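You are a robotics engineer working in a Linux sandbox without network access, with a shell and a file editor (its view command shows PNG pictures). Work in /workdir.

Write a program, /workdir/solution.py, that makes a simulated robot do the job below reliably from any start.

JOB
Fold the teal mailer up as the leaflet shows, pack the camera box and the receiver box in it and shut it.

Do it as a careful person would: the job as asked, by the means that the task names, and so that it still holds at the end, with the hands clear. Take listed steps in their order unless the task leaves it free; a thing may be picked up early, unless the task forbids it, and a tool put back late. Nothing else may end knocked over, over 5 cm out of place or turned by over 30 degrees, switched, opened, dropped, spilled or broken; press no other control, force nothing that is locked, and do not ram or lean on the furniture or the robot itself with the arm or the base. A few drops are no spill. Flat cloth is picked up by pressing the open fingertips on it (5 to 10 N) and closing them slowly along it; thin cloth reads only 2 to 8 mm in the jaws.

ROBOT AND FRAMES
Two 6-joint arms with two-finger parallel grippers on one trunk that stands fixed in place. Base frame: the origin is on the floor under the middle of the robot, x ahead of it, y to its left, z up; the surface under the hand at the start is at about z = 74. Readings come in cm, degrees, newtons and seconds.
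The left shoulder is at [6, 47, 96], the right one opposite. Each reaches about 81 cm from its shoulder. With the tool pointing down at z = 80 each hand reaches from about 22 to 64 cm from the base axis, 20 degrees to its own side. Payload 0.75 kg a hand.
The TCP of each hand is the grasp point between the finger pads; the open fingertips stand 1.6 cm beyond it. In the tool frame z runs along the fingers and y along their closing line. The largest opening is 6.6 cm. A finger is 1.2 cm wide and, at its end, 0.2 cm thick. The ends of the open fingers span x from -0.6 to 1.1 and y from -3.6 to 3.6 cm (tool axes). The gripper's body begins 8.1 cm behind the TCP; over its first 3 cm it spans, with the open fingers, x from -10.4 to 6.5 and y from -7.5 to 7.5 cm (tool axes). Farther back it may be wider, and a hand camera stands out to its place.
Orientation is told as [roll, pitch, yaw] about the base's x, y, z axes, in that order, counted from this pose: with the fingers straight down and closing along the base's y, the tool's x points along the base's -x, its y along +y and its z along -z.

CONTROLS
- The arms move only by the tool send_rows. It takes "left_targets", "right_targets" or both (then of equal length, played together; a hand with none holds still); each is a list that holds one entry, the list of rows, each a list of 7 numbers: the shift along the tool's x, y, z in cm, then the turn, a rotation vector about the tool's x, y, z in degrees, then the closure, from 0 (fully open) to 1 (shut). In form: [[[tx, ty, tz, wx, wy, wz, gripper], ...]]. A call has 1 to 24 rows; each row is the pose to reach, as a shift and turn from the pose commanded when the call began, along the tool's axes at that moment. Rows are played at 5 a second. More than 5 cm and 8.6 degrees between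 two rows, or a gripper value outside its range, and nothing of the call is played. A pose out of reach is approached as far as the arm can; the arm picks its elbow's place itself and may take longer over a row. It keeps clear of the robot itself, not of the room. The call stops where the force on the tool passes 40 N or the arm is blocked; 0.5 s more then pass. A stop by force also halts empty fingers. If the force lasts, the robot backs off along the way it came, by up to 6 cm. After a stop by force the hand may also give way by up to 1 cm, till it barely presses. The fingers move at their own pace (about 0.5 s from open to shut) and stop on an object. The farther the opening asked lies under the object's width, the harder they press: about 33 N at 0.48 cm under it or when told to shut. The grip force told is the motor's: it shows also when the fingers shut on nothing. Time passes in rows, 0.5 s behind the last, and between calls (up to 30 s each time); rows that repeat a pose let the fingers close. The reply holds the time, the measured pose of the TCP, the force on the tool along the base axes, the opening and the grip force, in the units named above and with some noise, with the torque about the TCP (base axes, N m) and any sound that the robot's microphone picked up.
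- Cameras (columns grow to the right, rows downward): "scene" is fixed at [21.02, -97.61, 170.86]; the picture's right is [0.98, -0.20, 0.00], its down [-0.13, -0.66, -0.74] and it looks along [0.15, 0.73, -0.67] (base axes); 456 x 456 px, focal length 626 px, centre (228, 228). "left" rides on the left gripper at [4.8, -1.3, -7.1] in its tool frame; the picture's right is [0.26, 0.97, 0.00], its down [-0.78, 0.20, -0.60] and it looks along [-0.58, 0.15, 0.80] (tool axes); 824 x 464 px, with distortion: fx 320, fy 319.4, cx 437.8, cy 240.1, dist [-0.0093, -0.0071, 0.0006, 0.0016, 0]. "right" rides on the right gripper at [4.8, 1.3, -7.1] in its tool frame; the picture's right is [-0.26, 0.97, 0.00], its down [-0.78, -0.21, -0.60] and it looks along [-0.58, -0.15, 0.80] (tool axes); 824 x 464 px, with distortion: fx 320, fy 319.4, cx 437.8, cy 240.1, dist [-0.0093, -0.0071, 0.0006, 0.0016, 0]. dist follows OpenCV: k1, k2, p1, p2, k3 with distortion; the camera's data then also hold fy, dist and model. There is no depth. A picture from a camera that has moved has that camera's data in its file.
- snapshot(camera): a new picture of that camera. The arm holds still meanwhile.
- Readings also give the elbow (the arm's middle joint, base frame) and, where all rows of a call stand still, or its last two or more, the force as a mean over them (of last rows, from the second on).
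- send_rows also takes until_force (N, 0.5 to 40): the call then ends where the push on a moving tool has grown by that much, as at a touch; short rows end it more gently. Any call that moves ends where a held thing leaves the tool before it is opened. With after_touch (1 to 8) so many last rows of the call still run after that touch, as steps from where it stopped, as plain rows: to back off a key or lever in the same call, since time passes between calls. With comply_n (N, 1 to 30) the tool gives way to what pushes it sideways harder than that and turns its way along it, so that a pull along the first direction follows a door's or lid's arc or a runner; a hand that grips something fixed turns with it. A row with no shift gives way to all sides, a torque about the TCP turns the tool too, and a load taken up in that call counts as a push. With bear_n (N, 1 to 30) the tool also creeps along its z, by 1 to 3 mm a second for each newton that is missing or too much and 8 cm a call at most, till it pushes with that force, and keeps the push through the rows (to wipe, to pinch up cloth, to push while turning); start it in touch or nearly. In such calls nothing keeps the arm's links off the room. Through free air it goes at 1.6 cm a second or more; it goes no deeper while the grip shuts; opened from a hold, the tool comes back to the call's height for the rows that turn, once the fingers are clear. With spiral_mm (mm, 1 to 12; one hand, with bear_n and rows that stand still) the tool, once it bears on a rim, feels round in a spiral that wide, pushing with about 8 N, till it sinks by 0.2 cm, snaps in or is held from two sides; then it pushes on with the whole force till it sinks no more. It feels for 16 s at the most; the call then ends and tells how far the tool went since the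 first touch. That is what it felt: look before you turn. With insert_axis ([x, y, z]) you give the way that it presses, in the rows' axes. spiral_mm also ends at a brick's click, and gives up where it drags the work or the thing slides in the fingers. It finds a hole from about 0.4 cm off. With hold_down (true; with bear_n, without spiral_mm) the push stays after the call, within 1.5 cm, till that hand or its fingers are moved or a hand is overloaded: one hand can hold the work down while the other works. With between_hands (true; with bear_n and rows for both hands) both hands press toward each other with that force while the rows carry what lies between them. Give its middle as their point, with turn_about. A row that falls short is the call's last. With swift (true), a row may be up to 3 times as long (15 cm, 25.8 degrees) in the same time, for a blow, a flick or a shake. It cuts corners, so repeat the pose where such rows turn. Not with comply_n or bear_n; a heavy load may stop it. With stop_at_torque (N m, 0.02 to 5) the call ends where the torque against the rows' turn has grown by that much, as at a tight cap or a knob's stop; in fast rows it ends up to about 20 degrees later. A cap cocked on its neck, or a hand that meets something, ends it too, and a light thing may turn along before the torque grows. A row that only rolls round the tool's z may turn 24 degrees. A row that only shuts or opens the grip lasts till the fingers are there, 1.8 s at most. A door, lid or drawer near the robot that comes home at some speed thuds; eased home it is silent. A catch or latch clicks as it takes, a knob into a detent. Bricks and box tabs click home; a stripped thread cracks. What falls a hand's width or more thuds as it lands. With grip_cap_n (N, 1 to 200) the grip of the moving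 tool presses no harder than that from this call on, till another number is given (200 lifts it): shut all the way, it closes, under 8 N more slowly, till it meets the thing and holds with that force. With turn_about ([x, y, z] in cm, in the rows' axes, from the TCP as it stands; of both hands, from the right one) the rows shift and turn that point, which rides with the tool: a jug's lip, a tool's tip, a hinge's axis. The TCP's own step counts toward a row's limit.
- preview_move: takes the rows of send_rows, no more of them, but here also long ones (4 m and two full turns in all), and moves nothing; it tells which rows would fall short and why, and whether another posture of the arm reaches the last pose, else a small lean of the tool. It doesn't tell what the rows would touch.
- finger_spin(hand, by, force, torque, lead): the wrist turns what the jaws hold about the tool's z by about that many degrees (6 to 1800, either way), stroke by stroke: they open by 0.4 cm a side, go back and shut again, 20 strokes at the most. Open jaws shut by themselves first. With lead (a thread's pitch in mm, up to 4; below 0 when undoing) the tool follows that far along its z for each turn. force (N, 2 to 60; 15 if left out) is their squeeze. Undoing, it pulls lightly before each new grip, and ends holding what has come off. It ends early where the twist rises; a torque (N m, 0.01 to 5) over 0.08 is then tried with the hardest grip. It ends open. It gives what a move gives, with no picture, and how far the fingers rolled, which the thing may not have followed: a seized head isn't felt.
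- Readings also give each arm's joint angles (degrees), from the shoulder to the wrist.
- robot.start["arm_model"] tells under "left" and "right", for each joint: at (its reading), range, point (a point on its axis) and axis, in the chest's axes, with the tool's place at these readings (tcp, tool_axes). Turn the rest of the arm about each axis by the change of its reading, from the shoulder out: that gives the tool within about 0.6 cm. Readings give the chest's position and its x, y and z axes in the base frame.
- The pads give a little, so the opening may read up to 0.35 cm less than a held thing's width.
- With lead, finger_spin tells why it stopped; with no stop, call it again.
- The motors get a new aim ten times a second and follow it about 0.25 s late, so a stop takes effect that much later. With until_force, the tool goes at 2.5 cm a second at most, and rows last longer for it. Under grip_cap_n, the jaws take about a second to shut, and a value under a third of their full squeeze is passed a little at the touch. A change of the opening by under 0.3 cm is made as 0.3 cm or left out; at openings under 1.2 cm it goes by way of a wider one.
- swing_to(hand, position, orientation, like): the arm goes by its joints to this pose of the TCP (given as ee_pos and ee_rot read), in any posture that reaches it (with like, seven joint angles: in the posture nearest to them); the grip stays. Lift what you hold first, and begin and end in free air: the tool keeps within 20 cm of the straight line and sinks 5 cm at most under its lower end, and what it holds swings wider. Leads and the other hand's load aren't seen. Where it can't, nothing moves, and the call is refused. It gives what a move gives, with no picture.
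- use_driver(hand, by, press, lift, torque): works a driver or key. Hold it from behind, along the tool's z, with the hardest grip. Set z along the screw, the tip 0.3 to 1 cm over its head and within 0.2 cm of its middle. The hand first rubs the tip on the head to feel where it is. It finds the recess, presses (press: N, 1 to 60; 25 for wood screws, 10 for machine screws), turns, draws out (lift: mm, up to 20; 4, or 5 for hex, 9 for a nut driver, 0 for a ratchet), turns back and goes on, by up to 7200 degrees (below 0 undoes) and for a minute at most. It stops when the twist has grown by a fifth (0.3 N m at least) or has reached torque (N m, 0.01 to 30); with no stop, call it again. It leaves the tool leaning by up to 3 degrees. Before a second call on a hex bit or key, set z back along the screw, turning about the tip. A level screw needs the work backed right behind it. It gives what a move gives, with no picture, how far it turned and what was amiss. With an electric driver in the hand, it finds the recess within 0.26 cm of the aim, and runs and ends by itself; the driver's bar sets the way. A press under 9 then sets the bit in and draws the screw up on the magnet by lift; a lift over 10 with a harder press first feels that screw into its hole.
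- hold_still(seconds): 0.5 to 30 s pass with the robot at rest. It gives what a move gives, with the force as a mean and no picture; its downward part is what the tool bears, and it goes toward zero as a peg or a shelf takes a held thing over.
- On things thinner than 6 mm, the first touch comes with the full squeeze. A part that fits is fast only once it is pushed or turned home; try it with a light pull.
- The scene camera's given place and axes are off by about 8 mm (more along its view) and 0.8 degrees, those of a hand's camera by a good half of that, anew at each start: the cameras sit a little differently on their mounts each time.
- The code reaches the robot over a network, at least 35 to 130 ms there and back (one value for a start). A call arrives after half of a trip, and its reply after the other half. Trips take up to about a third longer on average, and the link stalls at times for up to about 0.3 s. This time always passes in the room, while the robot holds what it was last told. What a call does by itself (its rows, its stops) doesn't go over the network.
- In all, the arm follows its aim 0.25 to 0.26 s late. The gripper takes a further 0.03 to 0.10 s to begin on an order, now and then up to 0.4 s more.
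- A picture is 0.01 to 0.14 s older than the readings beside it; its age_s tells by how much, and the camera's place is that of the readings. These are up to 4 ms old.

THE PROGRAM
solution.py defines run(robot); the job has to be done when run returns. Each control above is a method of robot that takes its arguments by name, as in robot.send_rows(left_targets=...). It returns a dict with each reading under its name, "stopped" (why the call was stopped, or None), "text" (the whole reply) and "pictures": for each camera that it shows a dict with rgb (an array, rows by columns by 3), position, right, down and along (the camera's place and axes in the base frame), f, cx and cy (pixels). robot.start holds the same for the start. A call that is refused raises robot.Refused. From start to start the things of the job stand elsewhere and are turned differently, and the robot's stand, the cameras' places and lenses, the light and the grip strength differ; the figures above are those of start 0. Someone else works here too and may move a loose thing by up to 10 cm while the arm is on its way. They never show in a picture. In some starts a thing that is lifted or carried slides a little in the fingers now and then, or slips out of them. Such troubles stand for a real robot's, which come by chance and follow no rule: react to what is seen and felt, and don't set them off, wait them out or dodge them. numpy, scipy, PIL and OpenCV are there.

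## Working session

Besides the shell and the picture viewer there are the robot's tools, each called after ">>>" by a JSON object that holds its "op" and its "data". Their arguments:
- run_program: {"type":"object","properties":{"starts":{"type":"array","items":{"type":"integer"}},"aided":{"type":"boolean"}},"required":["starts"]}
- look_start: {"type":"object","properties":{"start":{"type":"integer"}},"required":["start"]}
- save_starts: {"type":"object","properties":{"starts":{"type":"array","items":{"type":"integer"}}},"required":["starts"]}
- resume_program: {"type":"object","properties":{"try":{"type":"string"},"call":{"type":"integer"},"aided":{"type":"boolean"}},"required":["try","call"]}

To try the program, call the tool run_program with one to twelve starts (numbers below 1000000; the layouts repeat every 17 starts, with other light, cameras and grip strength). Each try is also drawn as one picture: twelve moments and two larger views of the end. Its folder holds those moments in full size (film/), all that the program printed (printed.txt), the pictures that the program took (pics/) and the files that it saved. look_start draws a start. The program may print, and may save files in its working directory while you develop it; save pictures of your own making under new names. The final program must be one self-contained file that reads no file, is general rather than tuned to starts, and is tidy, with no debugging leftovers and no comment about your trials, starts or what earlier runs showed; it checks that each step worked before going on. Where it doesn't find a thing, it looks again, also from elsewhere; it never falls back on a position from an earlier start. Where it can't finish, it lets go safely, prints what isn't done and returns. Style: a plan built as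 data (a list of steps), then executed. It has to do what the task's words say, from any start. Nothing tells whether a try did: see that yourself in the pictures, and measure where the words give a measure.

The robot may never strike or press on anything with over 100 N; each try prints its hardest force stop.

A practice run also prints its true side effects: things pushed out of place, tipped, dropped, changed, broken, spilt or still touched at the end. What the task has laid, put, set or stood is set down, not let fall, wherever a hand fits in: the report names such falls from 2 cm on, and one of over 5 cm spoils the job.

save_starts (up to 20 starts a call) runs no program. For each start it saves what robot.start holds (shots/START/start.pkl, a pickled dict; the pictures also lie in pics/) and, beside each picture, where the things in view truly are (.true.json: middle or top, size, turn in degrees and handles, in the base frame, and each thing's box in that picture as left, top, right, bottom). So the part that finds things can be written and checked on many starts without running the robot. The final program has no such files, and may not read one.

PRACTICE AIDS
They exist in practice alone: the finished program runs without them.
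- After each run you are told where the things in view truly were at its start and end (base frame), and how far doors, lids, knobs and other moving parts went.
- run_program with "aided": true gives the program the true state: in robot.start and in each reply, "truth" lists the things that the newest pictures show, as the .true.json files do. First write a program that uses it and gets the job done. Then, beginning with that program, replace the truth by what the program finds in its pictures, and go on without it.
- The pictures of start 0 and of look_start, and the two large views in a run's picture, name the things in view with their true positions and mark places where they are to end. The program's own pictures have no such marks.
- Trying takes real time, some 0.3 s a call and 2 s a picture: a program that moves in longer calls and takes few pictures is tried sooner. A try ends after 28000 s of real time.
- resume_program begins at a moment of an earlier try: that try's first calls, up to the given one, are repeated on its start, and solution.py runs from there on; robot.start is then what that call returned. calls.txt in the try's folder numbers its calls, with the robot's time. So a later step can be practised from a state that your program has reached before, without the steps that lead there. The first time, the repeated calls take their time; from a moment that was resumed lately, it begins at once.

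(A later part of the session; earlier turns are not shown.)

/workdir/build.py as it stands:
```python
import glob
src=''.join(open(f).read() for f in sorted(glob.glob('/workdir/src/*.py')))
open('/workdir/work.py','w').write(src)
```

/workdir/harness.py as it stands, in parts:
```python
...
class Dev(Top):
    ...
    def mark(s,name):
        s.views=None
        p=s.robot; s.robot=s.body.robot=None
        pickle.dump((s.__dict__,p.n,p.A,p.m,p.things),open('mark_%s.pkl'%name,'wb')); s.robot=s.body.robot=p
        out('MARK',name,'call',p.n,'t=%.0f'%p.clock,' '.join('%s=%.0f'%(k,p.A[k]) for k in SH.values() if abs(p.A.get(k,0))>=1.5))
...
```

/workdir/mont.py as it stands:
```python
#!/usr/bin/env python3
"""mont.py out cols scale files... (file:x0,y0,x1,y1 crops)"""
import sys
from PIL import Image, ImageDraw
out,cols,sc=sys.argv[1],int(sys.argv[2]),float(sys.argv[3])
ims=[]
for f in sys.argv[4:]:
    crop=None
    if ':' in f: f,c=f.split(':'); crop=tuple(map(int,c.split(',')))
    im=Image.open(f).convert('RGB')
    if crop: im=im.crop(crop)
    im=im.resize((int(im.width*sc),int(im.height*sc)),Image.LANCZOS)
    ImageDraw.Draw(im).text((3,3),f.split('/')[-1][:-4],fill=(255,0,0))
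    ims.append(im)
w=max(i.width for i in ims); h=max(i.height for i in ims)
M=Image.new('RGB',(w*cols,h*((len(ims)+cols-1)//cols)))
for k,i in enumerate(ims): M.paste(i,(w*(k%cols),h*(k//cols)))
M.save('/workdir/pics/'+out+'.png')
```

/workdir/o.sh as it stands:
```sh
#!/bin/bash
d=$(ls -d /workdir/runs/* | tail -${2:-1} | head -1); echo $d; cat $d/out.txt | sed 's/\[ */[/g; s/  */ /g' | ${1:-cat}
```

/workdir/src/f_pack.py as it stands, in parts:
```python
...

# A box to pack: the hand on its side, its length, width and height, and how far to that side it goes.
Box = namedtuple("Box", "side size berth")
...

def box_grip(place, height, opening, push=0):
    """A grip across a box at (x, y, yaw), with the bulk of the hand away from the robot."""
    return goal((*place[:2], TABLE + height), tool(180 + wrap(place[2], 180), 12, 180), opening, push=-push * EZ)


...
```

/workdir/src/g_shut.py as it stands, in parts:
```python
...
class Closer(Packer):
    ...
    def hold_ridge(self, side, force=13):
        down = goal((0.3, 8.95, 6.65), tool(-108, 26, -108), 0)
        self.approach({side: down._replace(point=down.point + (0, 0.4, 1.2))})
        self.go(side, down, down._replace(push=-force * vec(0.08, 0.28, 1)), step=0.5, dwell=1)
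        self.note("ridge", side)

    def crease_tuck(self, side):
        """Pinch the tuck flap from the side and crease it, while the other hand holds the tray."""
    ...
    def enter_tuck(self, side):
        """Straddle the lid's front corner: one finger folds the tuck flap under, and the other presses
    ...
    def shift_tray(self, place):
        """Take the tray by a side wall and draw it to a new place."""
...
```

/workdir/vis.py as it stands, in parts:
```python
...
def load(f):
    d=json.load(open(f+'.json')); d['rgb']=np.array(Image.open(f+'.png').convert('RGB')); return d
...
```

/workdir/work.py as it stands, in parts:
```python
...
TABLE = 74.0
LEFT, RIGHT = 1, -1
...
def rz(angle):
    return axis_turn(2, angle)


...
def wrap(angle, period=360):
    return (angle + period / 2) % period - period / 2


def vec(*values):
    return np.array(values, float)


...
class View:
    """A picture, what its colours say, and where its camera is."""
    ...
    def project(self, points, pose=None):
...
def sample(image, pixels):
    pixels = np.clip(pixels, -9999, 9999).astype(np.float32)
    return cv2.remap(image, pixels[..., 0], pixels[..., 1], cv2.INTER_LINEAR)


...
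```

>>> {"op": "resume_program", "data": {"try": "092_start6", "call": 434, "aided": true}}

```text
start 6: the program ran to its end; ended at 1008 s after 31 calls; force stops 0; side effects: none; picture: runs/094_start6/film.png
truly, at the start (base frame, cm): teal mailer middle [33.6, 1.6, 74.1], turned -104.0 degrees; camera box middle [30.4, 32.8, 75.0], turned 107.0 degrees; teal mailer inside top [34.0, 1.5, 74.3], turned -104.0 degrees; receiver box middle [32.2, -37.0, 74.9], turned 0.0 degrees; teal mailer right wall top middle [29.7, -13.9, 74.1], turned to 0.0 degrees (shut 90.0, open 0.0); teal mailer right outer wall middle [30.5, -10.5, 74.1], turned to -0.0 degrees (shut 90.0, open 0.0); teal mailer right inner wall middle [28.8, -17.2, 74.1], turned to 0.0 degrees (shut 90.0, open 0.0); teal mailer right back ear middle [39.2, -11.7, 74.1], turned to 0.0 degrees (shut 90.0, open 0.0); teal mailer right front ear middle [22.4, -7.4, 74.1], turned to -0.0 degrees (shut 90.0, open 0.0); teal mailer left outer wall middle [36.7, 13.7, 74.1], turned to -0.0 degrees (shut 90.0, open 0.0); teal mailer left front ear middle [28.0, 14.9, 74.1], turned to -0.0 degrees (shut 90.0, open 0.0); teal mailer left wall top middle [37.5, 17.1, 74.1], turned to 0.0 degrees (shut 90.0, open 0.0); teal mailer right lid wing middle [48.0, -12.9, 74.1], turned to 0.0 degrees (shut 90.0, open 0.0); teal mailer back wall middle [42.1, -0.6, 74.1], turned to -0.0 degrees (shut 90.0, open 0.0); teal mailer left inner wall middle [38.4, 20.4, 74.1], turned to 0.0 degrees (shut 90.0, open 0.0); teal mailer front wall middle [25.1, 3.8, 74.1], turned to 0.0 degrees (shut 90.0, open 0.0)
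truly, at the end (base frame, cm): teal mailer right wall top middle [41.5, -9.1, 80.4], turned to 93.5 degrees (shut 90.0, open 0.0); teal mailer left wall top middle [40.6, 8.9, 80.4], turned to 92.4 degrees (shut 90.0, open 0.0); teal mailer right lid wing middle [41.6, -8.3, 77.9], turned to 89.0 degrees (shut 90.0, open 0.0); teal mailer right outer wall middle [41.5, -9.5, 77.3], turned to 89.6 degrees (shut 90.0, open 0.0); teal mailer left lid wing middle [40.7, 8.1, 77.9], turned to 88.7 degrees (shut 90.0, open 0.0); teal mailer left outer wall middle [40.6, 9.2, 77.3], turned to 89.6 degrees (shut 90.0, open 0.0); teal mailer right inner wall middle [41.5, -8.7, 77.3], turned to 85.8 degrees (shut 90.0, open 0.0); teal mailer left inner wall middle [40.6, 8.5, 77.3], turned to 87.2 degrees (shut 90.0, open 0.0); teal mailer lid middle [41.1, -0.1, 80.2], turned to 91.5 degrees (shut 90.0, open 0.0); teal mailer front wall middle [35.4, -0.4, 77.3], turned to 89.4 degrees (shut 90.0, open 0.0); teal mailer tuck flap middle [35.7, -0.4, 77.2], turned to 88.1 degrees (shut 90.0, open 0.0); teal mailer back wall middle [46.6, 0.2, 77.3], turned to 90.9 degrees (shut 90.0, open 0.0)
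truly, parts that move: teal mailer right wall top turns from 90 (shut) to 0 (open) degrees: 0 at the start, 0 to 93.7 on the way, 93.5 at the end; teal mailer right outer wall turns from 90 (shut) to 0 (open) degrees: -0 at the start, -0 to 89.6 on the way, 89.6 at the end; teal mailer right inner wall turns from 90 (shut) to 0 (open) degrees: 0 at the start, 0 to 85.8 on the way, 85.8 at the end; teal mailer right back ear turns from 90 (shut) to 0 (open) degrees: 0 at the start, 0 to 89.5 on the way, 89.5 at the end; teal mailer right front ear turns from 90 (shut) to 0 (open) degrees: -0 at the start, -0 to 89.5 on the way, 89.5 at the end; teal mailer left outer wall turns from 90 (shut) to 0 (open) degrees: -0 at the start, -0 to 90.4 on the way, 89.6 at the end; teal mailer left front ear turns from 90 (shut) to 0 (open) degrees: -0 at the start, -0 to 90.1 on the way, 89.5 at the end; teal mailer left wall top turns from 90 (shut) to 0 (open) degrees: 0 at the start, 0 to 92.4 on the way, 92.4 at the end
```

```bash
cd /workdir && ./o.sh "grep -v ' l tip'"
```

```text
/workdir/runs/094_start6grep: l: No such file or directory
grep: tip': No such file or directory
```

```bash
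cd /workdir && ./o.sh | grep -v ' l tip'; python3 mont.py a 2 0.8 $(ls runs/094_start6/pics/*.png | tail -2)
```

```text
/workdir/runs/094_start6
438 look [40.5 -0.3 3. ] d [-0.5 -0.2 -0. ] n 202 F=91/90 B=88/90 Lid=45/43 T=56/56 LFe=91/90 LBe=89/90 Lw=86/89 Lo=91/90 Lt=91/92 Li=90/87 RFe=93/90 RBe=84/90 Rw=85/88 Ro=91/90 Rt=90/94 Ri=90/86 0.2s
443 push 43 60 r tip[-1.5 -1.8 14.2] e[0.1 0.2 0. ] F[2 -1 4] w6.54/0 Lw=89 Lid=43 T=62
444 push 44 75 r tip[-2. -1.8 13.3] e[-0.2 0.2 -0.2] F[6 -9 0] w5.77/0 Lid=46 T=73
445 push 46 90 r tip[-2.2 -1.8 12.4] e[-0.1 0.1 -0.2] F[5 -7 1] w4.87/1 Lid=49 T=90
446 push 48 105 r tip[-2.2 -1.8 11.7] e[0.1 0.2 -0.1] F[2 -6 2] w3.81/2 B=89 Lid=51 T=108
447 push 52 116 r tip[-2.3 -1.9 11.1] e[0. 0.1 -0.1] F[2 -9 0] w3.33/2 Lid=53 T=117
448 push 57 116 r tip[-2.7 -1.8 10.4] e[0.1 0.1 -0. ] F[3 -8 1] w3.33/2 Lid=57 T=118
449 push 62 115 r tip[-3. -1.8 9.7] e[0.1 0.2 0. ] F[-1 -3 5] w3.33/3 Lid=61 T=117
450 push 69 110 r tip[-3.4 -1.8 8.5] e[0.2 0.2 -0.1] F[-2 -1 5] w3.39/4 B=90 Lid=70 T=115
451 off r tip[-4.9 -1.6 8.2] e[0.4 0.4 -0.3] F[-1 6 4] w6.61/0 B=91 Lid=69 T=104
452 press r tip[-5.6 -1.5 7. ] e[0.1 0.4 -0.5] F[-1 5 4] w6.61/0 Rw=89 Lid=82 T=97
453 press r tip[-5.8 -1.6 5.9] e[0.2 0.4 -0.4] F[-6 9 12] w6.58/0 F=89 Lid=91 T=88
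454 press r tip[-5.8 -1.6 5.9] e[0.2 0.4 -0.4] F[-5 8 22] w6.61/0 
MARK pressed call 454 t=938 Lo=90 Lt=92 Li=87 Ro=90 Rt=94 Ri=86 LFe=90 RFe=90 LBe=90 RBe=90 F=89 B=91 Lid=91 T=88 Lw=89 Rw=89
456 off Lid=92 M=(41.1,-0.1,74.1,3.0,0)
461 look [40.5 -0.3 3. ] d [-0.6 -0.2 -0. ] n 387 F=91/89 B=90/91 Lid=101/92 T=110/88 LFe=91/90 LBe=84/90 Lw=86/89 Lo=89/90 Lt=91/92 Li=90/87 RFe=93/90 RBe=84/90 Rw=85/89 Ro=90/90 Rt=90/94 Ri=90/86 0.2s
465 look [40.5 -0.2 2.9] d [-0.6 -0.1 -0.1] n 394 F=91/89 B=90/91 Lid=112/92 T=110/88 LFe=91/90 LBe=83/90 Lw=87/89 Lo=89/90 Lt=91/92 Li=90/87 RFe=93/90 RBe=84/90 Rw=86/89 Ro=90/90 Rt=89/94 Ri=90/86 0.2s
MARK shut call 465 t=0 Lo=90 Lt=92 Li=87 Ro=90 Rt=94 Ri=86 LFe=90 RFe=90 LBe=90 RBe=90 F=89 B=91 Lid=92 T=88 Lw=89 Rw=89
```

View /workdir/pics/a.png

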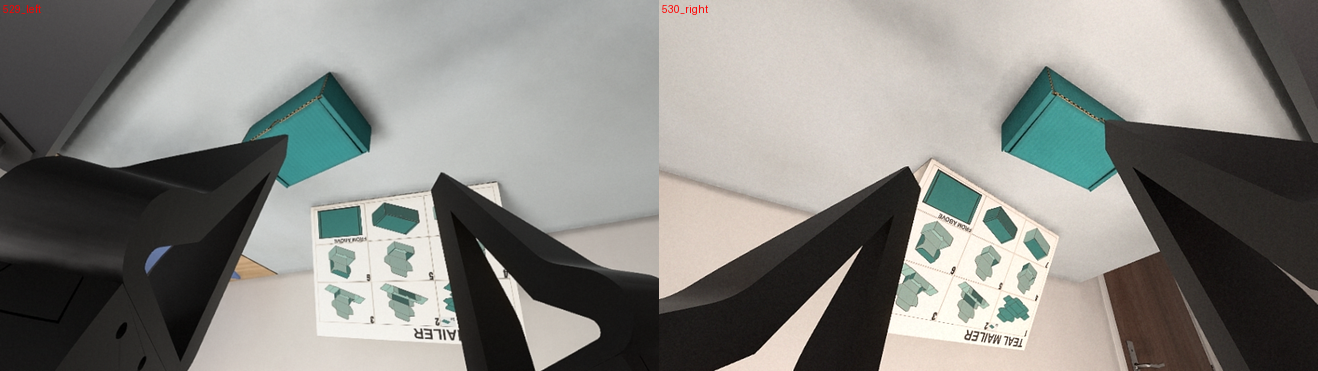

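```bash
cd /workdir && cp src/g_shut.py old/g_shut_094.py
python3 mont.py a 4 0.45 runs/085_start6/pics/{401,404,407,410}_left.png runs/085_start6/pics/{430,433,436,439}_right.png
```

```text
(no output)
```

View /workdir/pics/a.png

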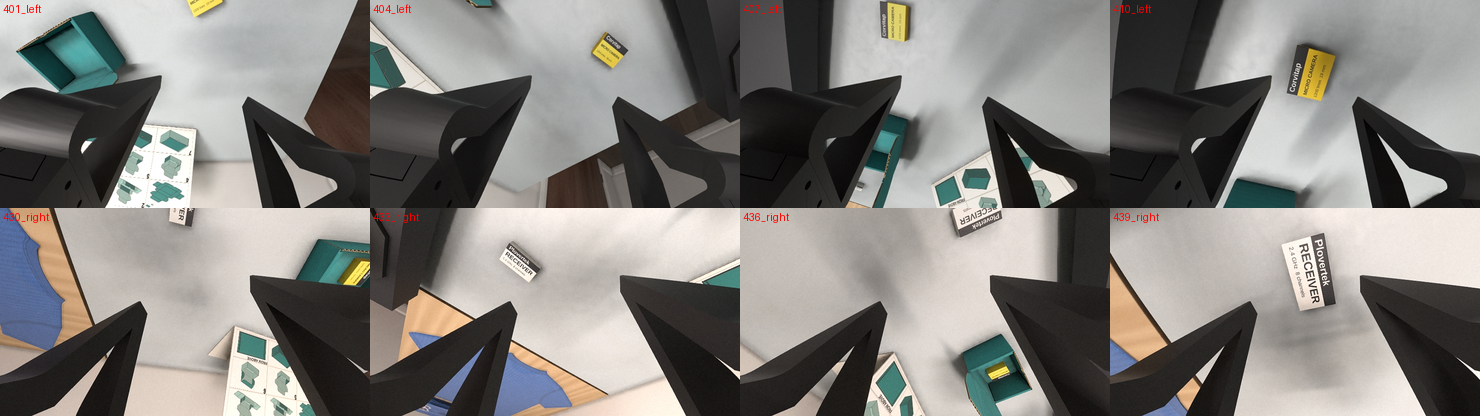

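```bash
cd /workdir && cat > pic.py <<'E'
from harness import *
import json
from PIL import Image
def loadpic(f):
    d=json.load(open(f[:-4]+'.json')); d['rgb']=np.array(Image.open(f).convert('RGB')); return d
def jobof(mark):
    r,n=mark.split(':'); return pickle.load(open('/workdir/runs/%s/mark_%s.pkl'%(r,n),'rb'))[0]
E
cat > t20.py <<'E'
from pic import *
d=jobof('086_start6:packed'); O=[]
for f,s,pl,h in (('410_left',1,(29.85,32.7,107),2.0),('439_right',-1,(31.65,-37.1,0),1.9),('404_left',1,(29.85,32.7,107),2.0),('433_right',-1,(31.65,-37.1,0),1.9)):
    v=View(loadpic('runs/085_start6/pics/%s.png'%f),d['arms'][s])
    a,b=np.meshgrid(np.arange(-6,6,.04),np.arange(5,-5,-.04))
    P=np.stack([a,b,0*a],-1)@rz(pl[2]).T+vec(pl[0],pl[1],74+h)
    im=sample(v.rgb,v.project(P)); O.append(im)
    print(f,v.origin,[ (round(y,1),int(im[i,80:220].mean())) for i,y in enumerate(b[:,0]) if i%5==0 and abs(y)<3])
Image.fromarray(np.hstack(O).astype(np.uint8)).save('pics/a.png')
E
python3 t20.py
```

```text
410_left [26.88 35.21 93.3 ] [(np.float64(3.0), 150), (np.float64(2.8), 145), (np.float64(2.6), 138), (np.float64(2.4), 133), (np.float64(2.2), 61), (np.float64(2.0), 71), (np.float64(1.8), 109), (np.float64(1.6), 106), (np.float64(1.4), 85), (np.float64(1.2), 58), (np.float64(1.0), 62), (np.float64(0.8), 148), (np.float64(0.6), 145), (np.float64(0.4), 143), (np.float64(0.2), 110), (np.float64(-0.0), 107), (np.float64(-0.2), 122), (np.float64(-0.4), 136), (np.float64(-0.6), 133), (np.float64(-0.8), 131), (np.float64(-1.0), 130), (np.float64(-1.2), 116), (np.float64(-1.4), 113), (np.float64(-1.6), 128), (np.float64(-1.8), 128), (np.float64(-2.0), 127), (np.float64(-2.2), 122), (np.float64(-2.4), 95), (np.float64(-2.6), 104), (np.float64(-2.8), 118)]
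439_right [ 29.11 -36.    91.1 ] [(np.float64(3.0), 195), (np.float64(2.8), 191), (np.float64(2.6), 185), (np.float64(2.4), 175), (np.float64(2.2), 167), (np.float64(2.0), 73), (np.float64(1.8), 85), (np.float64(1.6), 141), (np.float64(1.4), 138), (np.float64(1.2), 132), (np.float64(1.0), 75), (np.float64(0.8), 217), (np.float64(0.6), 241), (np.float64(0.4), 160), (np.float64(0.2), 184), (np.float64(-0.0), 143), (np.float64(-0.2), 181), (np.float64(-0.4), 181), (np.float64(-0.6), 238), (np.float64(-0.8), 238), (np.float64(-1.0), 229), (np.float64(-1.2), 195), (np.float64(-1.4), 210), (np.float64(-1.6), 235), (np.float64(-1.8), 235), (np.float64(-2.0), 229), (np.float64(-2.2), 149), (np.float64(-2.4), 159), (np.float64(-2.6), 166), (np.float64(-2.8), 170)]
404_left [ 33.19  21.08 106.55] [(np.float64(3.0), 166), (np.float64(2.8), 163), (np.float64(2.6), 158), (np.float64(2.4), 152), (np.float64(2.2), 73), (np.float64(2.0), 74), (np.float64(1.8), 112), (np.float64(1.6), 111), (np.float64(1.4), 99), (np.float64(1.2), 66), (np.float64(1.0), 78), (np.float64(0.8), 170), (np.float64(0.6), 171), (np.float64(0.4), 172), (np.float64(0.2), 141), (np.float64(-0.0), 126), (np.float64(-0.2), 142), (np.float64(-0.4), 171), (np.float64(-0.6), 169), (np.float64(-0.8), 169), (np.float64(-1.0), 169), (np.float64(-1.2), 156), (np.float64(-1.4), 147), (np.float64(-1.6), 165), (np.float64(-1.8), 168), (np.float64(-2.0), 168), (np.float64(-2.2), 156), (np.float64(-2.4), 101), (np.float64(-2.6), 110), (np.float64(-2.8), 123)]
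433_right [ 33.39 -22.44 104.38] [(np.float64(3.0), 153), (np.float64(2.8), 129), (np.float64(2.6), 127), (np.float64(2.4), 135), (np.float64(2.2), 138), (np.float64(2.0), 77), (np.float64(1.8), 78), (np.float64(1.6), 121), (np.float64(1.4), 133), (np.float64(1.2), 121), (np.float64(1.0), 71), (np.float64(0.8), 178), (np.float64(0.6), 247), (np.float64(0.4), 182), (np.float64(0.2), 172), (np.float64(-0.0), 162), (np.float64(-0.2), 174), (np.float64(-0.4), 183), (np.float64(-0.6), 243), (np.float64(-0.8), 245), (np.float64(-1.0), 236), (np.float64(-1.2), 210), (np.float64(-1.4), 218), (np.float64(-1.6), 244), (np.float64(-1.8), 245), (np.float64(-2.0), 230), (np.float64(-2.2), 180), (np.float64(-2.4), 176), (np.float64(-2.6), 179), (np.float64(-2.8), 182)]
```

View /workdir/pics/a.png

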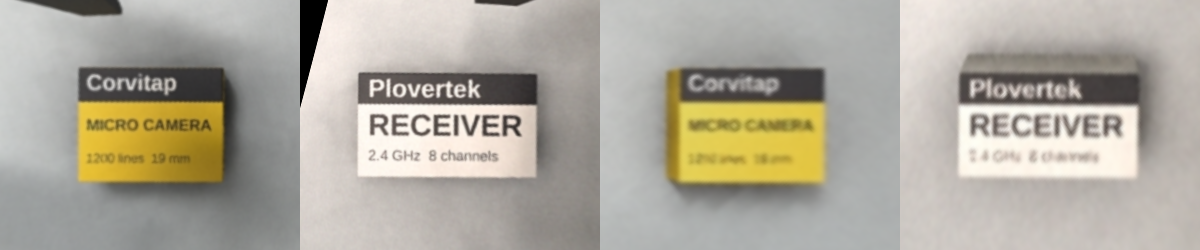

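```bash
cd /workdir && python3 - <<'E'
s=open('src/f_pack.py').read()
i=s.index("# A box to pack"); k=s.index("def box_grip")
s=s[:i]+'''# A box to pack: the hand on its side, its length, width and height, how far to that side it goes,
# and the print on its top as rectangles (x0, x1, y0, y1, brightness against the table, yellowness).
Box = namedtuple("Box", "side size berth print")
BOXES = {
    "camera box": Box(LEFT, (5.8, 4.6, 2.0), 2.8, [
        (-2.9, 2.9, -2.3, 0.92, 1.0, 0.9), (-2.9, 2.9, 0.92, 2.3, 0.42, 0), (-2.6, 1.1, 1.35, 2.0, 0.75, 0),
        (-2.6, 2.4, -0.25, 0.25, 0.8, 0.75)]),
    "receiver box": Box(RIGHT, (7.2, 4.2, 1.9), 3.0, [
        (-3.6, 3.6, -2.1, 0.84, 1.35, 0), (-3.6, 3.6, 0.84, 2.1, 0.42, 0), (-3.2, 1.4, 1.15, 1.75, 0.85, 0),
        (-3.2, 3.0, -0.45, 0.45, 0.9, 0), (-3.2, 2.0, -1.5, -1.1, 1.15, 0)]),
}
SEEK = [vec(25, -12, 112, 0, 72, 0), vec(35, 5, 98, 0, 78, 70), vec(20, 10, 95, 0, 80, -60)]


def find_box(view, box, centre, radius, cell=0.15):
    """The place (x, y, yaw) within `radius` of `centre` where the view best shows the box's top,
    and the share of its print that is seen there."""
    def details(image):
        return cv2.GaussianBlur(image, (0, 0), 0.15 / cell) - cv2.GaussianBlur(image, (0, 0), 1.0 / cell)

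    def square(half):
        span = np.arange(-int(half / cell), int(half / cell) + 1) * cell
        return np.stack(np.meshgrid(span, span, [0], indexing="ij"), -1)[:, :, 0]

    x, y, _ = np.moveaxis(square(8), -1, 0)
    pattern = np.zeros((*x.shape, 2), np.float32)
    for x0, x1, y0, y1, brightness, yellowness in box.print:
        pattern[(x0 < x) & (x < x1) & (y0 < y) & (y < y1)] = np.log(brightness), yellowness
    pattern = details(pattern)[np.abs(x[:, 0]) < box.size[0] / 2 + 0.5][:, np.abs(y[0]) < box.size[1] / 2 + 0.5]
    marks = np.dstack([np.log(view.light + 5), (view.rgb[..., 1] - view.rgb[..., 2]).clip(0) / (view.light + 20)])
    grid, best = square(radius + 6), (-np.inf, None)
    for yaw in range(0, 180, 4):
        points = grid @ rz(yaw).T + vec(*centre[:2], TABLE + box.size[2])
        ground = details(sample(marks, view.project(points)))
        for turned in (pattern, pattern[::-1, ::-1]):
            scores = 1 - cv2.matchTemplate(ground, turned, cv2.TM_SQDIFF) / (pattern ** 2).sum()
            places = points[len(pattern) // 2:, pattern.shape[1] // 2:][:len(scores), :scores.shape[1]]
            scores[np.linalg.norm(places[..., :2] - centre[:2], axis=2) > radius] = -1
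            if scores.max() > best[0]:
                best = scores.max(), vec(*places[np.unravel_index(scores.argmax(), scores.shape)][:2], yaw)
    return best[1], best[0]


'''+s[k:]
open('src/f_pack.py','w').write(s)
E
python3 build.py; cat > t20.py <<'E'
from pic import *
import glob
d=jobof('086_start6:packed')
for f in sorted(glob.glob('runs/085_start6/pics/4[0-3]*t.png')):
    s=1 if 'left' in f else -1
    v=View(loadpic(f),d['arms'][s]); t=time.time()
    print(f[-13:],[(lambda r:(r[0].round(1).tolist(),round(float(r[1]),2)))(find_box(v,b,vec(35,32*s),22)) for b in BOXES.values()],round(time.time()-t,1))
for s in range(17):
    f=glob.glob(f'shots/{s}/pics/*scene.png')[0]; v=View(loadpic(f))
    T=json.load(open(f[:-4]+'.true.json')); T=T if isinstance(T,list) else T.get('things',T); o=[]
    for n,b in BOXES.items():
        t=[t for t in T if t['name']==n][0]; p,sc=find_box(v,b,vec(35,32*b.side),22)
        o.append('%s %.2f %s'%(n[:3],sc,np.round([*(p[:2]-t['centre'][:2]),wrap(p[2]-t['yaw'],180)],1)))
    print(s,o)
E
python3 t20.py
```

```text
/401_left.png [([36.3, 13.1, 8.0], 0.2), ([35.6, 12.7, 8.0], 0.41)] 3.8
/404_left.png [([29.9, 32.6, 108.0], 0.66), ([32.8, 52.2, 112.0], 0.26)] 3.6
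/407_left.png [([20.0, 23.8, 88.0], 0.15), ([16.7, 21.9, 92.0], 0.29)] 3.5
/410_left.png [([29.9, 32.7, 108.0], 0.75), ([35.1, 13.7, 8.0], 0.34)] 3.6
430_right.png [([34.8, -11.1, 8.0], 0.18), ([35.5, -10.7, 8.0], 0.27)] 3.4
433_right.png [([30.8, -34.0, 0.0], 0.17), ([31.6, -37.1, 0.0], 0.78)] 3.6
436_right.png [([26.0, -15.4, 124.0], 0.17), ([26.5, -14.6, 108.0], 0.39)] 3.4
439_right.png [([32.2, -37.2, 0.0], 0.18), ([31.6, -37.1, 0.0], 0.78)] 3.3
0 ['cam 0.26 [-2.7 -0.3 -3. ]', 'rec 0.69 [-1.8 -0.4  1. ]']
1 ['cam 0.45 [-0.   0.7  4. ]', 'rec 0.39 [-13.6   3.8  45. ]']
2 ['cam 0.57 [-1.1  1.6 -3. ]', 'rec 0.76 [-0.8  1.5  2. ]']
3 ['cam 0.21 [-1.  -1.5 -1. ]', 'rec 0.43 [-24.2   8.4  -1. ]']
4 ['cam 0.51 [1.2 0.7 1. ]', 'rec 0.68 [ 1.2 -0.  -2. ]']
5 ['cam 0.42 [ 0.3 -0.9  1. ]', 'rec 0.34 [-4.9  3.2 24. ]']
6 ['cam 0.41 [-1.8 -0.7 -3. ]', 'rec 0.45 [-2.3  0.   0. ]']
7 ['cam 0.45 [-0.2 -0.3 -2. ]', 'rec 0.78 [-0.  -0.8 -1. ]']
8 ['cam 0.73 [-1.5  0.7 -1. ]', 'rec 0.29 [-7.3 11.   7. ]']
9 ['cam 0.54 [ 1.9 -0.4 -3. ]', 'rec 0.40 [-1.  -5.2  2. ]']
10 ['cam 0.54 [ 1.5 -0.7 -1. ]', 'rec 0.72 [ 1.2 -0.5 -1. ]']
11 ['cam 0.51 [-0.4 -1.3  2. ]', 'rec 0.40 [-12.2   5.3  58. ]']
12 ['cam 0.50 [-1.2 -0.1  0. ]', 'rec 0.76 [-1.9 -0.1 -1. ]']
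13 ['cam 0.19 [11.6 -9.6 29. ]', 'rec 0.74 [1.1 0.1 1. ]']
14 ['cam 0.60 [ 1.1 -1.3 -2. ]', 'rec 0.55 [ 0.6 -2.1  1. ]']
15 ['cam 0.70 [-0.7  0.   2. ]', 'rec 0.57 [-0.9  0.5  0. ]']
16 ['cam 0.50 [-1.5 -0.1  1. ]', 'rec 0.69 [-1.1 -0.2 -1. ]']
```

```bash
cd /workdir && ls runs/066_start6 runs/068_start6; for r in 066 068; do cat runs/${r}_start6/out.txt | sed 's/\[ */[/g; s/  */ /g' | cut -c1-170; done
```

```text
runs/066_start6:
calls.txt
film
film.png
log.pkl
look_106.pkl
look_144.pkl
look_58.pkl
look_95.pkl
mark_B.pkl
mark_F.pkl
out.txt
pics
printed.txt
solution.py

runs/068_start6:
calls.txt
film
film.png
log.pkl
look_156.pkl
look_236.pkl
mark_FB.pkl
mark_ears.pkl
out.txt
pics
printed.txt
solution.py
58 look [30.8 -0.2 -3.2] d [-0.5 -0.1 -0.2] n 338 0.2s
70 at l tip[8.1 14. 0.2] e[-0.3 -0.2 0. ] F[-6 15 3] w6.61/1 
71 arc l tip[8.1 13.1 3.2] e[-0.3 0.5 -0.6] F[1 7 -1] w6.61/1 LBe=35
72 let go l tip[8.3 15.3 3.5] e[-0.1 0.2 -0.2] F[7 -6 -4] w6.58/0 LBe=13
73 low l tip[8.8 15.4 0.4] e[0. 0.1 0. ] F[-8 4 4] w6.58/0 
74 in l tip[9.2 12.3 0.3] e[0.4 0.6 -0.1] F[-9 7 5] w6.58/1 LBe=23
75 open l tip[9.2 10.7 1.4] e[0.2 0.3 -0.2] F[-10 6 3] w6.58/0 LBe=46
76 shut l tip[8.4 10. 2. ] e[-0.2 -0.2 -0.1] F[9 -9 -1] w0.17/28 LBe=57
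84 up 45 l tip[6.9 11. 3. ] e[-0.1 0.1 -0.1] F[7 -4 -6] w0.21/28 Lt=0 B=41 LBe=30 M=(31.3,0.2,74.2,-2.0,0)
85 up 90 l tip[6.1 11.2 3.1] e[-0.1 0.1 -0. ] F[-6 2 4] w0.21/28 B=87 LBe=-14 M=(31.3,0.2,74.1,-2.0,0)
86 up 135 l tip[5. 9.9 3.7] e[-0. 0.2 -0. ] F[2 0 -3] w0.17/28 B=133 LBe=-70 M=(31.3,0.2,74.2,-2.0,0)
87 up 160 l tip[4.3 9.9 3.6] e[0.7 0.3 0.5] F[8 -6 -2] w0.24/28 Ro=-2 Ri=1 RBe=-8 B=141 LBe=-76 M=(31.0,0.3,74.2,-2.0,0)
88 held l tip[4.3 9.9 3.6] e[0.7 0.3 0.5] F[8 -6 -2] w0.24/28 Rt=1 Ro=-3 Ri=2 RBe=-11 Lo=1 LBe=-77 M=(30.8,0.3,74.3,-1.0,1)
89 back l tip[5.9 11.3 3. ] e[-0.3 0.2 -0.2] F[0 2 2] w0.21/28 Rt=4 Ro=-12 Ri=5 RBe=-1 Lo=3 B=90 LBe=-25 M=(31.0,0.2,74.7,-2.0,3)
90 off l tip[7.4 16.9 6.6] e[-0.2 0. -0.2] F[6 -2 -5] w2.52/0 Rt=0 Ro=0 Ri=0 Lo=0 LBe=-35 M=(31.0,0.3,74.2,-2.0,0)
95 look [30.5 0.2 -1.8] d [-0.5 -0.1 0.2] n 266 B=82/90 LBe=-36/-35 RBe=-2/-1 0.4s
MARK B call 95 t=0 LBe=-35 B=90
101 slid l tip[-2.6 13.6 0.4] e[-0.1 0.1 0.1] F[-9 4 12] w0.00/21 Rt=1 LFe=1 Lt=1 LBe=-34 M=(41.3,0.0,74.1,0.0,0)
101 slid r tip[-2.6 13.8 0.2] e[-0.1 0.3 -0.1] F[-9 4 12] w0.00/22 
106 look [40.8 -0.1 -0.3] d [-0.5 -0.1 -0.3] n 430 B=80/90 LBe=-35/-34 RBe=-2/-1 0.2s
118 at l tip[-8.9 13.9 0.2] e[-0.5 -0.2 0. ] F[-5 15 2] w6.61/1 B=80 LBe=-35 M=(41.3,0.0,74.2,0.0,0)
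119 arc l tip[-9.1 12.5 3.2] e[-0.7 -0.1 -0.6] F[1 1 -5] w6.61/0 LFe=44 M=(41.4,0.0,74.2,0.0,0)
120 let go l tip[-8.6 15.2 3.5] e[-0.2 0. -0.3] F[5 -6 -3] w6.61/0 LFe=18
121 low l tip[-8.8 15.2 0.5] e[0. -0.1 0.1] F[-1 2 4] w6.61/0 Rt=0
122 in l tip[-8.6 12.2 0.4] e[0.3 0.5 0. ] F[-1 5 4] w6.61/0 LFe=33
123 open l tip[-8.9 10.4 1.6] e[0.2 0.5 -0.2] F[2 0 -5] w6.61/0 LFe=58
124 shut l tip[-8.9 9.5 2.2] e[-0.2 -0.1 -0. ] F[3 -9 -1] w0.17/28 Ro=1 LFe=71 LBe=-36 M=(41.3,0.1,74.2,0.0,0)
132 up 45 l tip[-6.7 10. 3.8] e[-0.3 0.1 0.1] F[-6 5 5] w0.21/28 Ro=0 LFe=64 F=41 M=(41.5,0.3,74.1,0.0,0)
133 up 90 l tip[-5.3 11.1 3.5] e[0. -0. 0.3] F[5 -4 -2] w0.21/28 LFe=9 F=87 M=(41.5,0.3,74.2,0.0,0)
134 up 135 l tip[-4.2 10.8 3.4] e[0.2 -0. 0.3] F[-3 0 2] w0.17/28 LFe=-33 F=133 M=(41.4,0.3,74.2,0.0,0)
135 up 160 l tip[-3.8 10.5 3.2] e[-0.4 0.1 0.4] F[-8 8 10] w0.32/28 RFe=-20 LFe=-46 F=146 M=(41.4,0.4,74.2,0.0,0)
136 held l tip[-3.8 10.5 3.2] e[-0.4 0.1 0.4] F[-8 8 10] w0.32/28 Ro=-1 Ri=1 RFe=-35 LFe=-45 F=150
138 back l tip[-5.3 11.1 3.4] e[0. -0.1 0.3] F[-3 1 6] w0.17/28 Rt=2 Ro=-5 Ri=2 RFe=-18 Lo=1 LFe=2 F=95 M=(41.4,0.4,74.4,0.0,1)
139 off l tip[-4.6 16.6 7.1] e[-0.2 -0. -0.3] F[4 -3 -6] w2.48/0 Rt=0 Ro=0 Ri=0 LFe=-3 M=(41.4,0.4,74.1,0.0,0)
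144 look [40.8 0.3 -0.1] d [-0.6 -0.1 -0.1] n 439 F=72/95 B=82/80 LFe=-4/-3 LBe=-37/-36 RFe=-7/-18 RBe=-2/-1 0.4s
MARK F call 144 t=0 LFe=-3 RFe=-18 LBe=-36 F=95 B=80
151 slid l tip[-2.8 13.6 0.4] e[-0.3 0.1 0.1] F[8 -3 7] w0.00/21 Lo=0 F=89 LBe=-37 M=(38.1,0.1,74.2,0.0,0)
151 slid r tip[-2.9 13.6 0.3] e[-0.4 0.1 -0. ] F[8 -4 7] w0.00/22 
156 look [37.4 -0. -0.7] d [-0.6 -0.1 -0.7] n 456 F=88/89 B=81/80 LFe=-2/-3 LBe=-38/-37 RFe=-16/-18 RBe=-1/-1 0.2s
MARK FB call 156 t=0 LFe=-3 RFe=-18 LBe=-37 F=89 B=80
166 shut l tip[-6. 12.3 3.8] e[-0.1 0.1 0.1] F[1 0 5] w0.17/27 B=81 F=87 M=(38.0,0.1,74.2,0.0,0)
168 over l tip[-4.3 6. 4.1] e[-0.3 -0.5 0.3] F[-3 2 1] w0.21/28 Ro=1 LFe=143 F=90 LBe=-40 M=(37.4,0.2,74.3,1.0,1)
171 square l tip[-2.6 8.7 3.8] e[-0.3 -0.2 0.2] F[-4 4 3] w0.17/28 Ro=0 Ri=1 LFe=92 M=(37.6,0.2,74.2,0.0,0)
172 off LFe=85
179 ear 40 l tip[3.8 12.8 1.9] e[0.1 0.4 -0.3] F[6 -1 -5] w0.00/20 Ri=0 LBe=31 M=(37.6,0.1,74.2,0.0,0)
180 ear 90 l tip[1.9 9.9 2.1] e[-0. 0.4 -0.3] F[5 -2 -6] w0.00/19 LBe=83
181 ear 145 l tip[2.9 6.1 2. ] e[-0.3 0.1 -0.2] F[-4 4 4] w0.00/19 B=74 LBe=144
183 off LBe=86 M=(37.6,0.1,74.1,0.0,0)
189 shut l tip[2.8 9.3 4.2] e[-0.2 0.1 0. ] F[-5 4 2] w0.17/28 LBe=85
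190 square l tip[2.1 8.9 3.7] e[-0.1 -0. 0.1] F[1 0 3] w0.17/28 Ro=-1 Ri=1 B=84 LBe=91 M=(37.6,0.1,74.2,0.0,0)
191 off LBe=86
205 shut r tip[-6.9 12.2 3.7] e[-0.2 0.2 0. ] F[-2 3 8] w0.21/28 Ro=0 Ri=0 RFe=-16 Lt=0 B=83 F=89
207 over r tip[-3.9 6.5 4.1] e[0. 0.1 0.2] F[-5 9 3] w0.21/28 RFe=139 Lo=2 Lt=-1 B=82 Li=1 F=90 M=(37.6,0.1,74.4,0.0,2)
210 square r tip[-2.5 8.9 3.7] e[-0.3 0. 0.1] F[-5 6 5] w0.17/28 RFe=91 Lo=0 M=(37.7,0.1,74.1,1.0,0)
211 off RFe=82 M=(37.7,0.1,74.2,1.0,0)
216 ear 40 r tip[3.8 12.9 1.7] e[0.3 0.5 -0.2] F[6 -1 -5] w0.00/19 RBe=29 B=88
217 ear 90 r tip[1.8 9.9 1.7] e[0. 0.4 -0.3] F[4 -1 -6] w0.00/19 RBe=82 B=85
218 ear 145 r tip[2.9 6.2 1.8] e[-0.1 0.1 -0.2] F[-5 4 4] w0.00/19 RBe=141 RFe=87 B=75
220 off RBe=84 RFe=82 M=(37.7,0.2,74.2,1.0,0)
226 shut r tip[2.5 9.1 3.8] e[-0.1 -0.1 -0.1] F[-4 4 4] w0.17/28 RBe=87 Lt=0 F=88
227 square r tip[2.2 8.8 3.6] e[-0.1 -0.1 -0. ] F[-2 4 2] w0.17/28 RBe=93 Lo=-1 B=81 M=(37.7,0.1,74.2,1.0,0)
228 off RBe=84
236 look [37.1 0.1 0.5] d [-0.6 -0.1 -0.5] n 455 F=79/88 B=80/81 LFe=88/85 LBe=87/86 RFe=87/82 RBe=89/84 0.2s
MARK ears call 236 t=0 LFe=85 RFe=82 LBe=86 RBe=84 F=88 B=81
```

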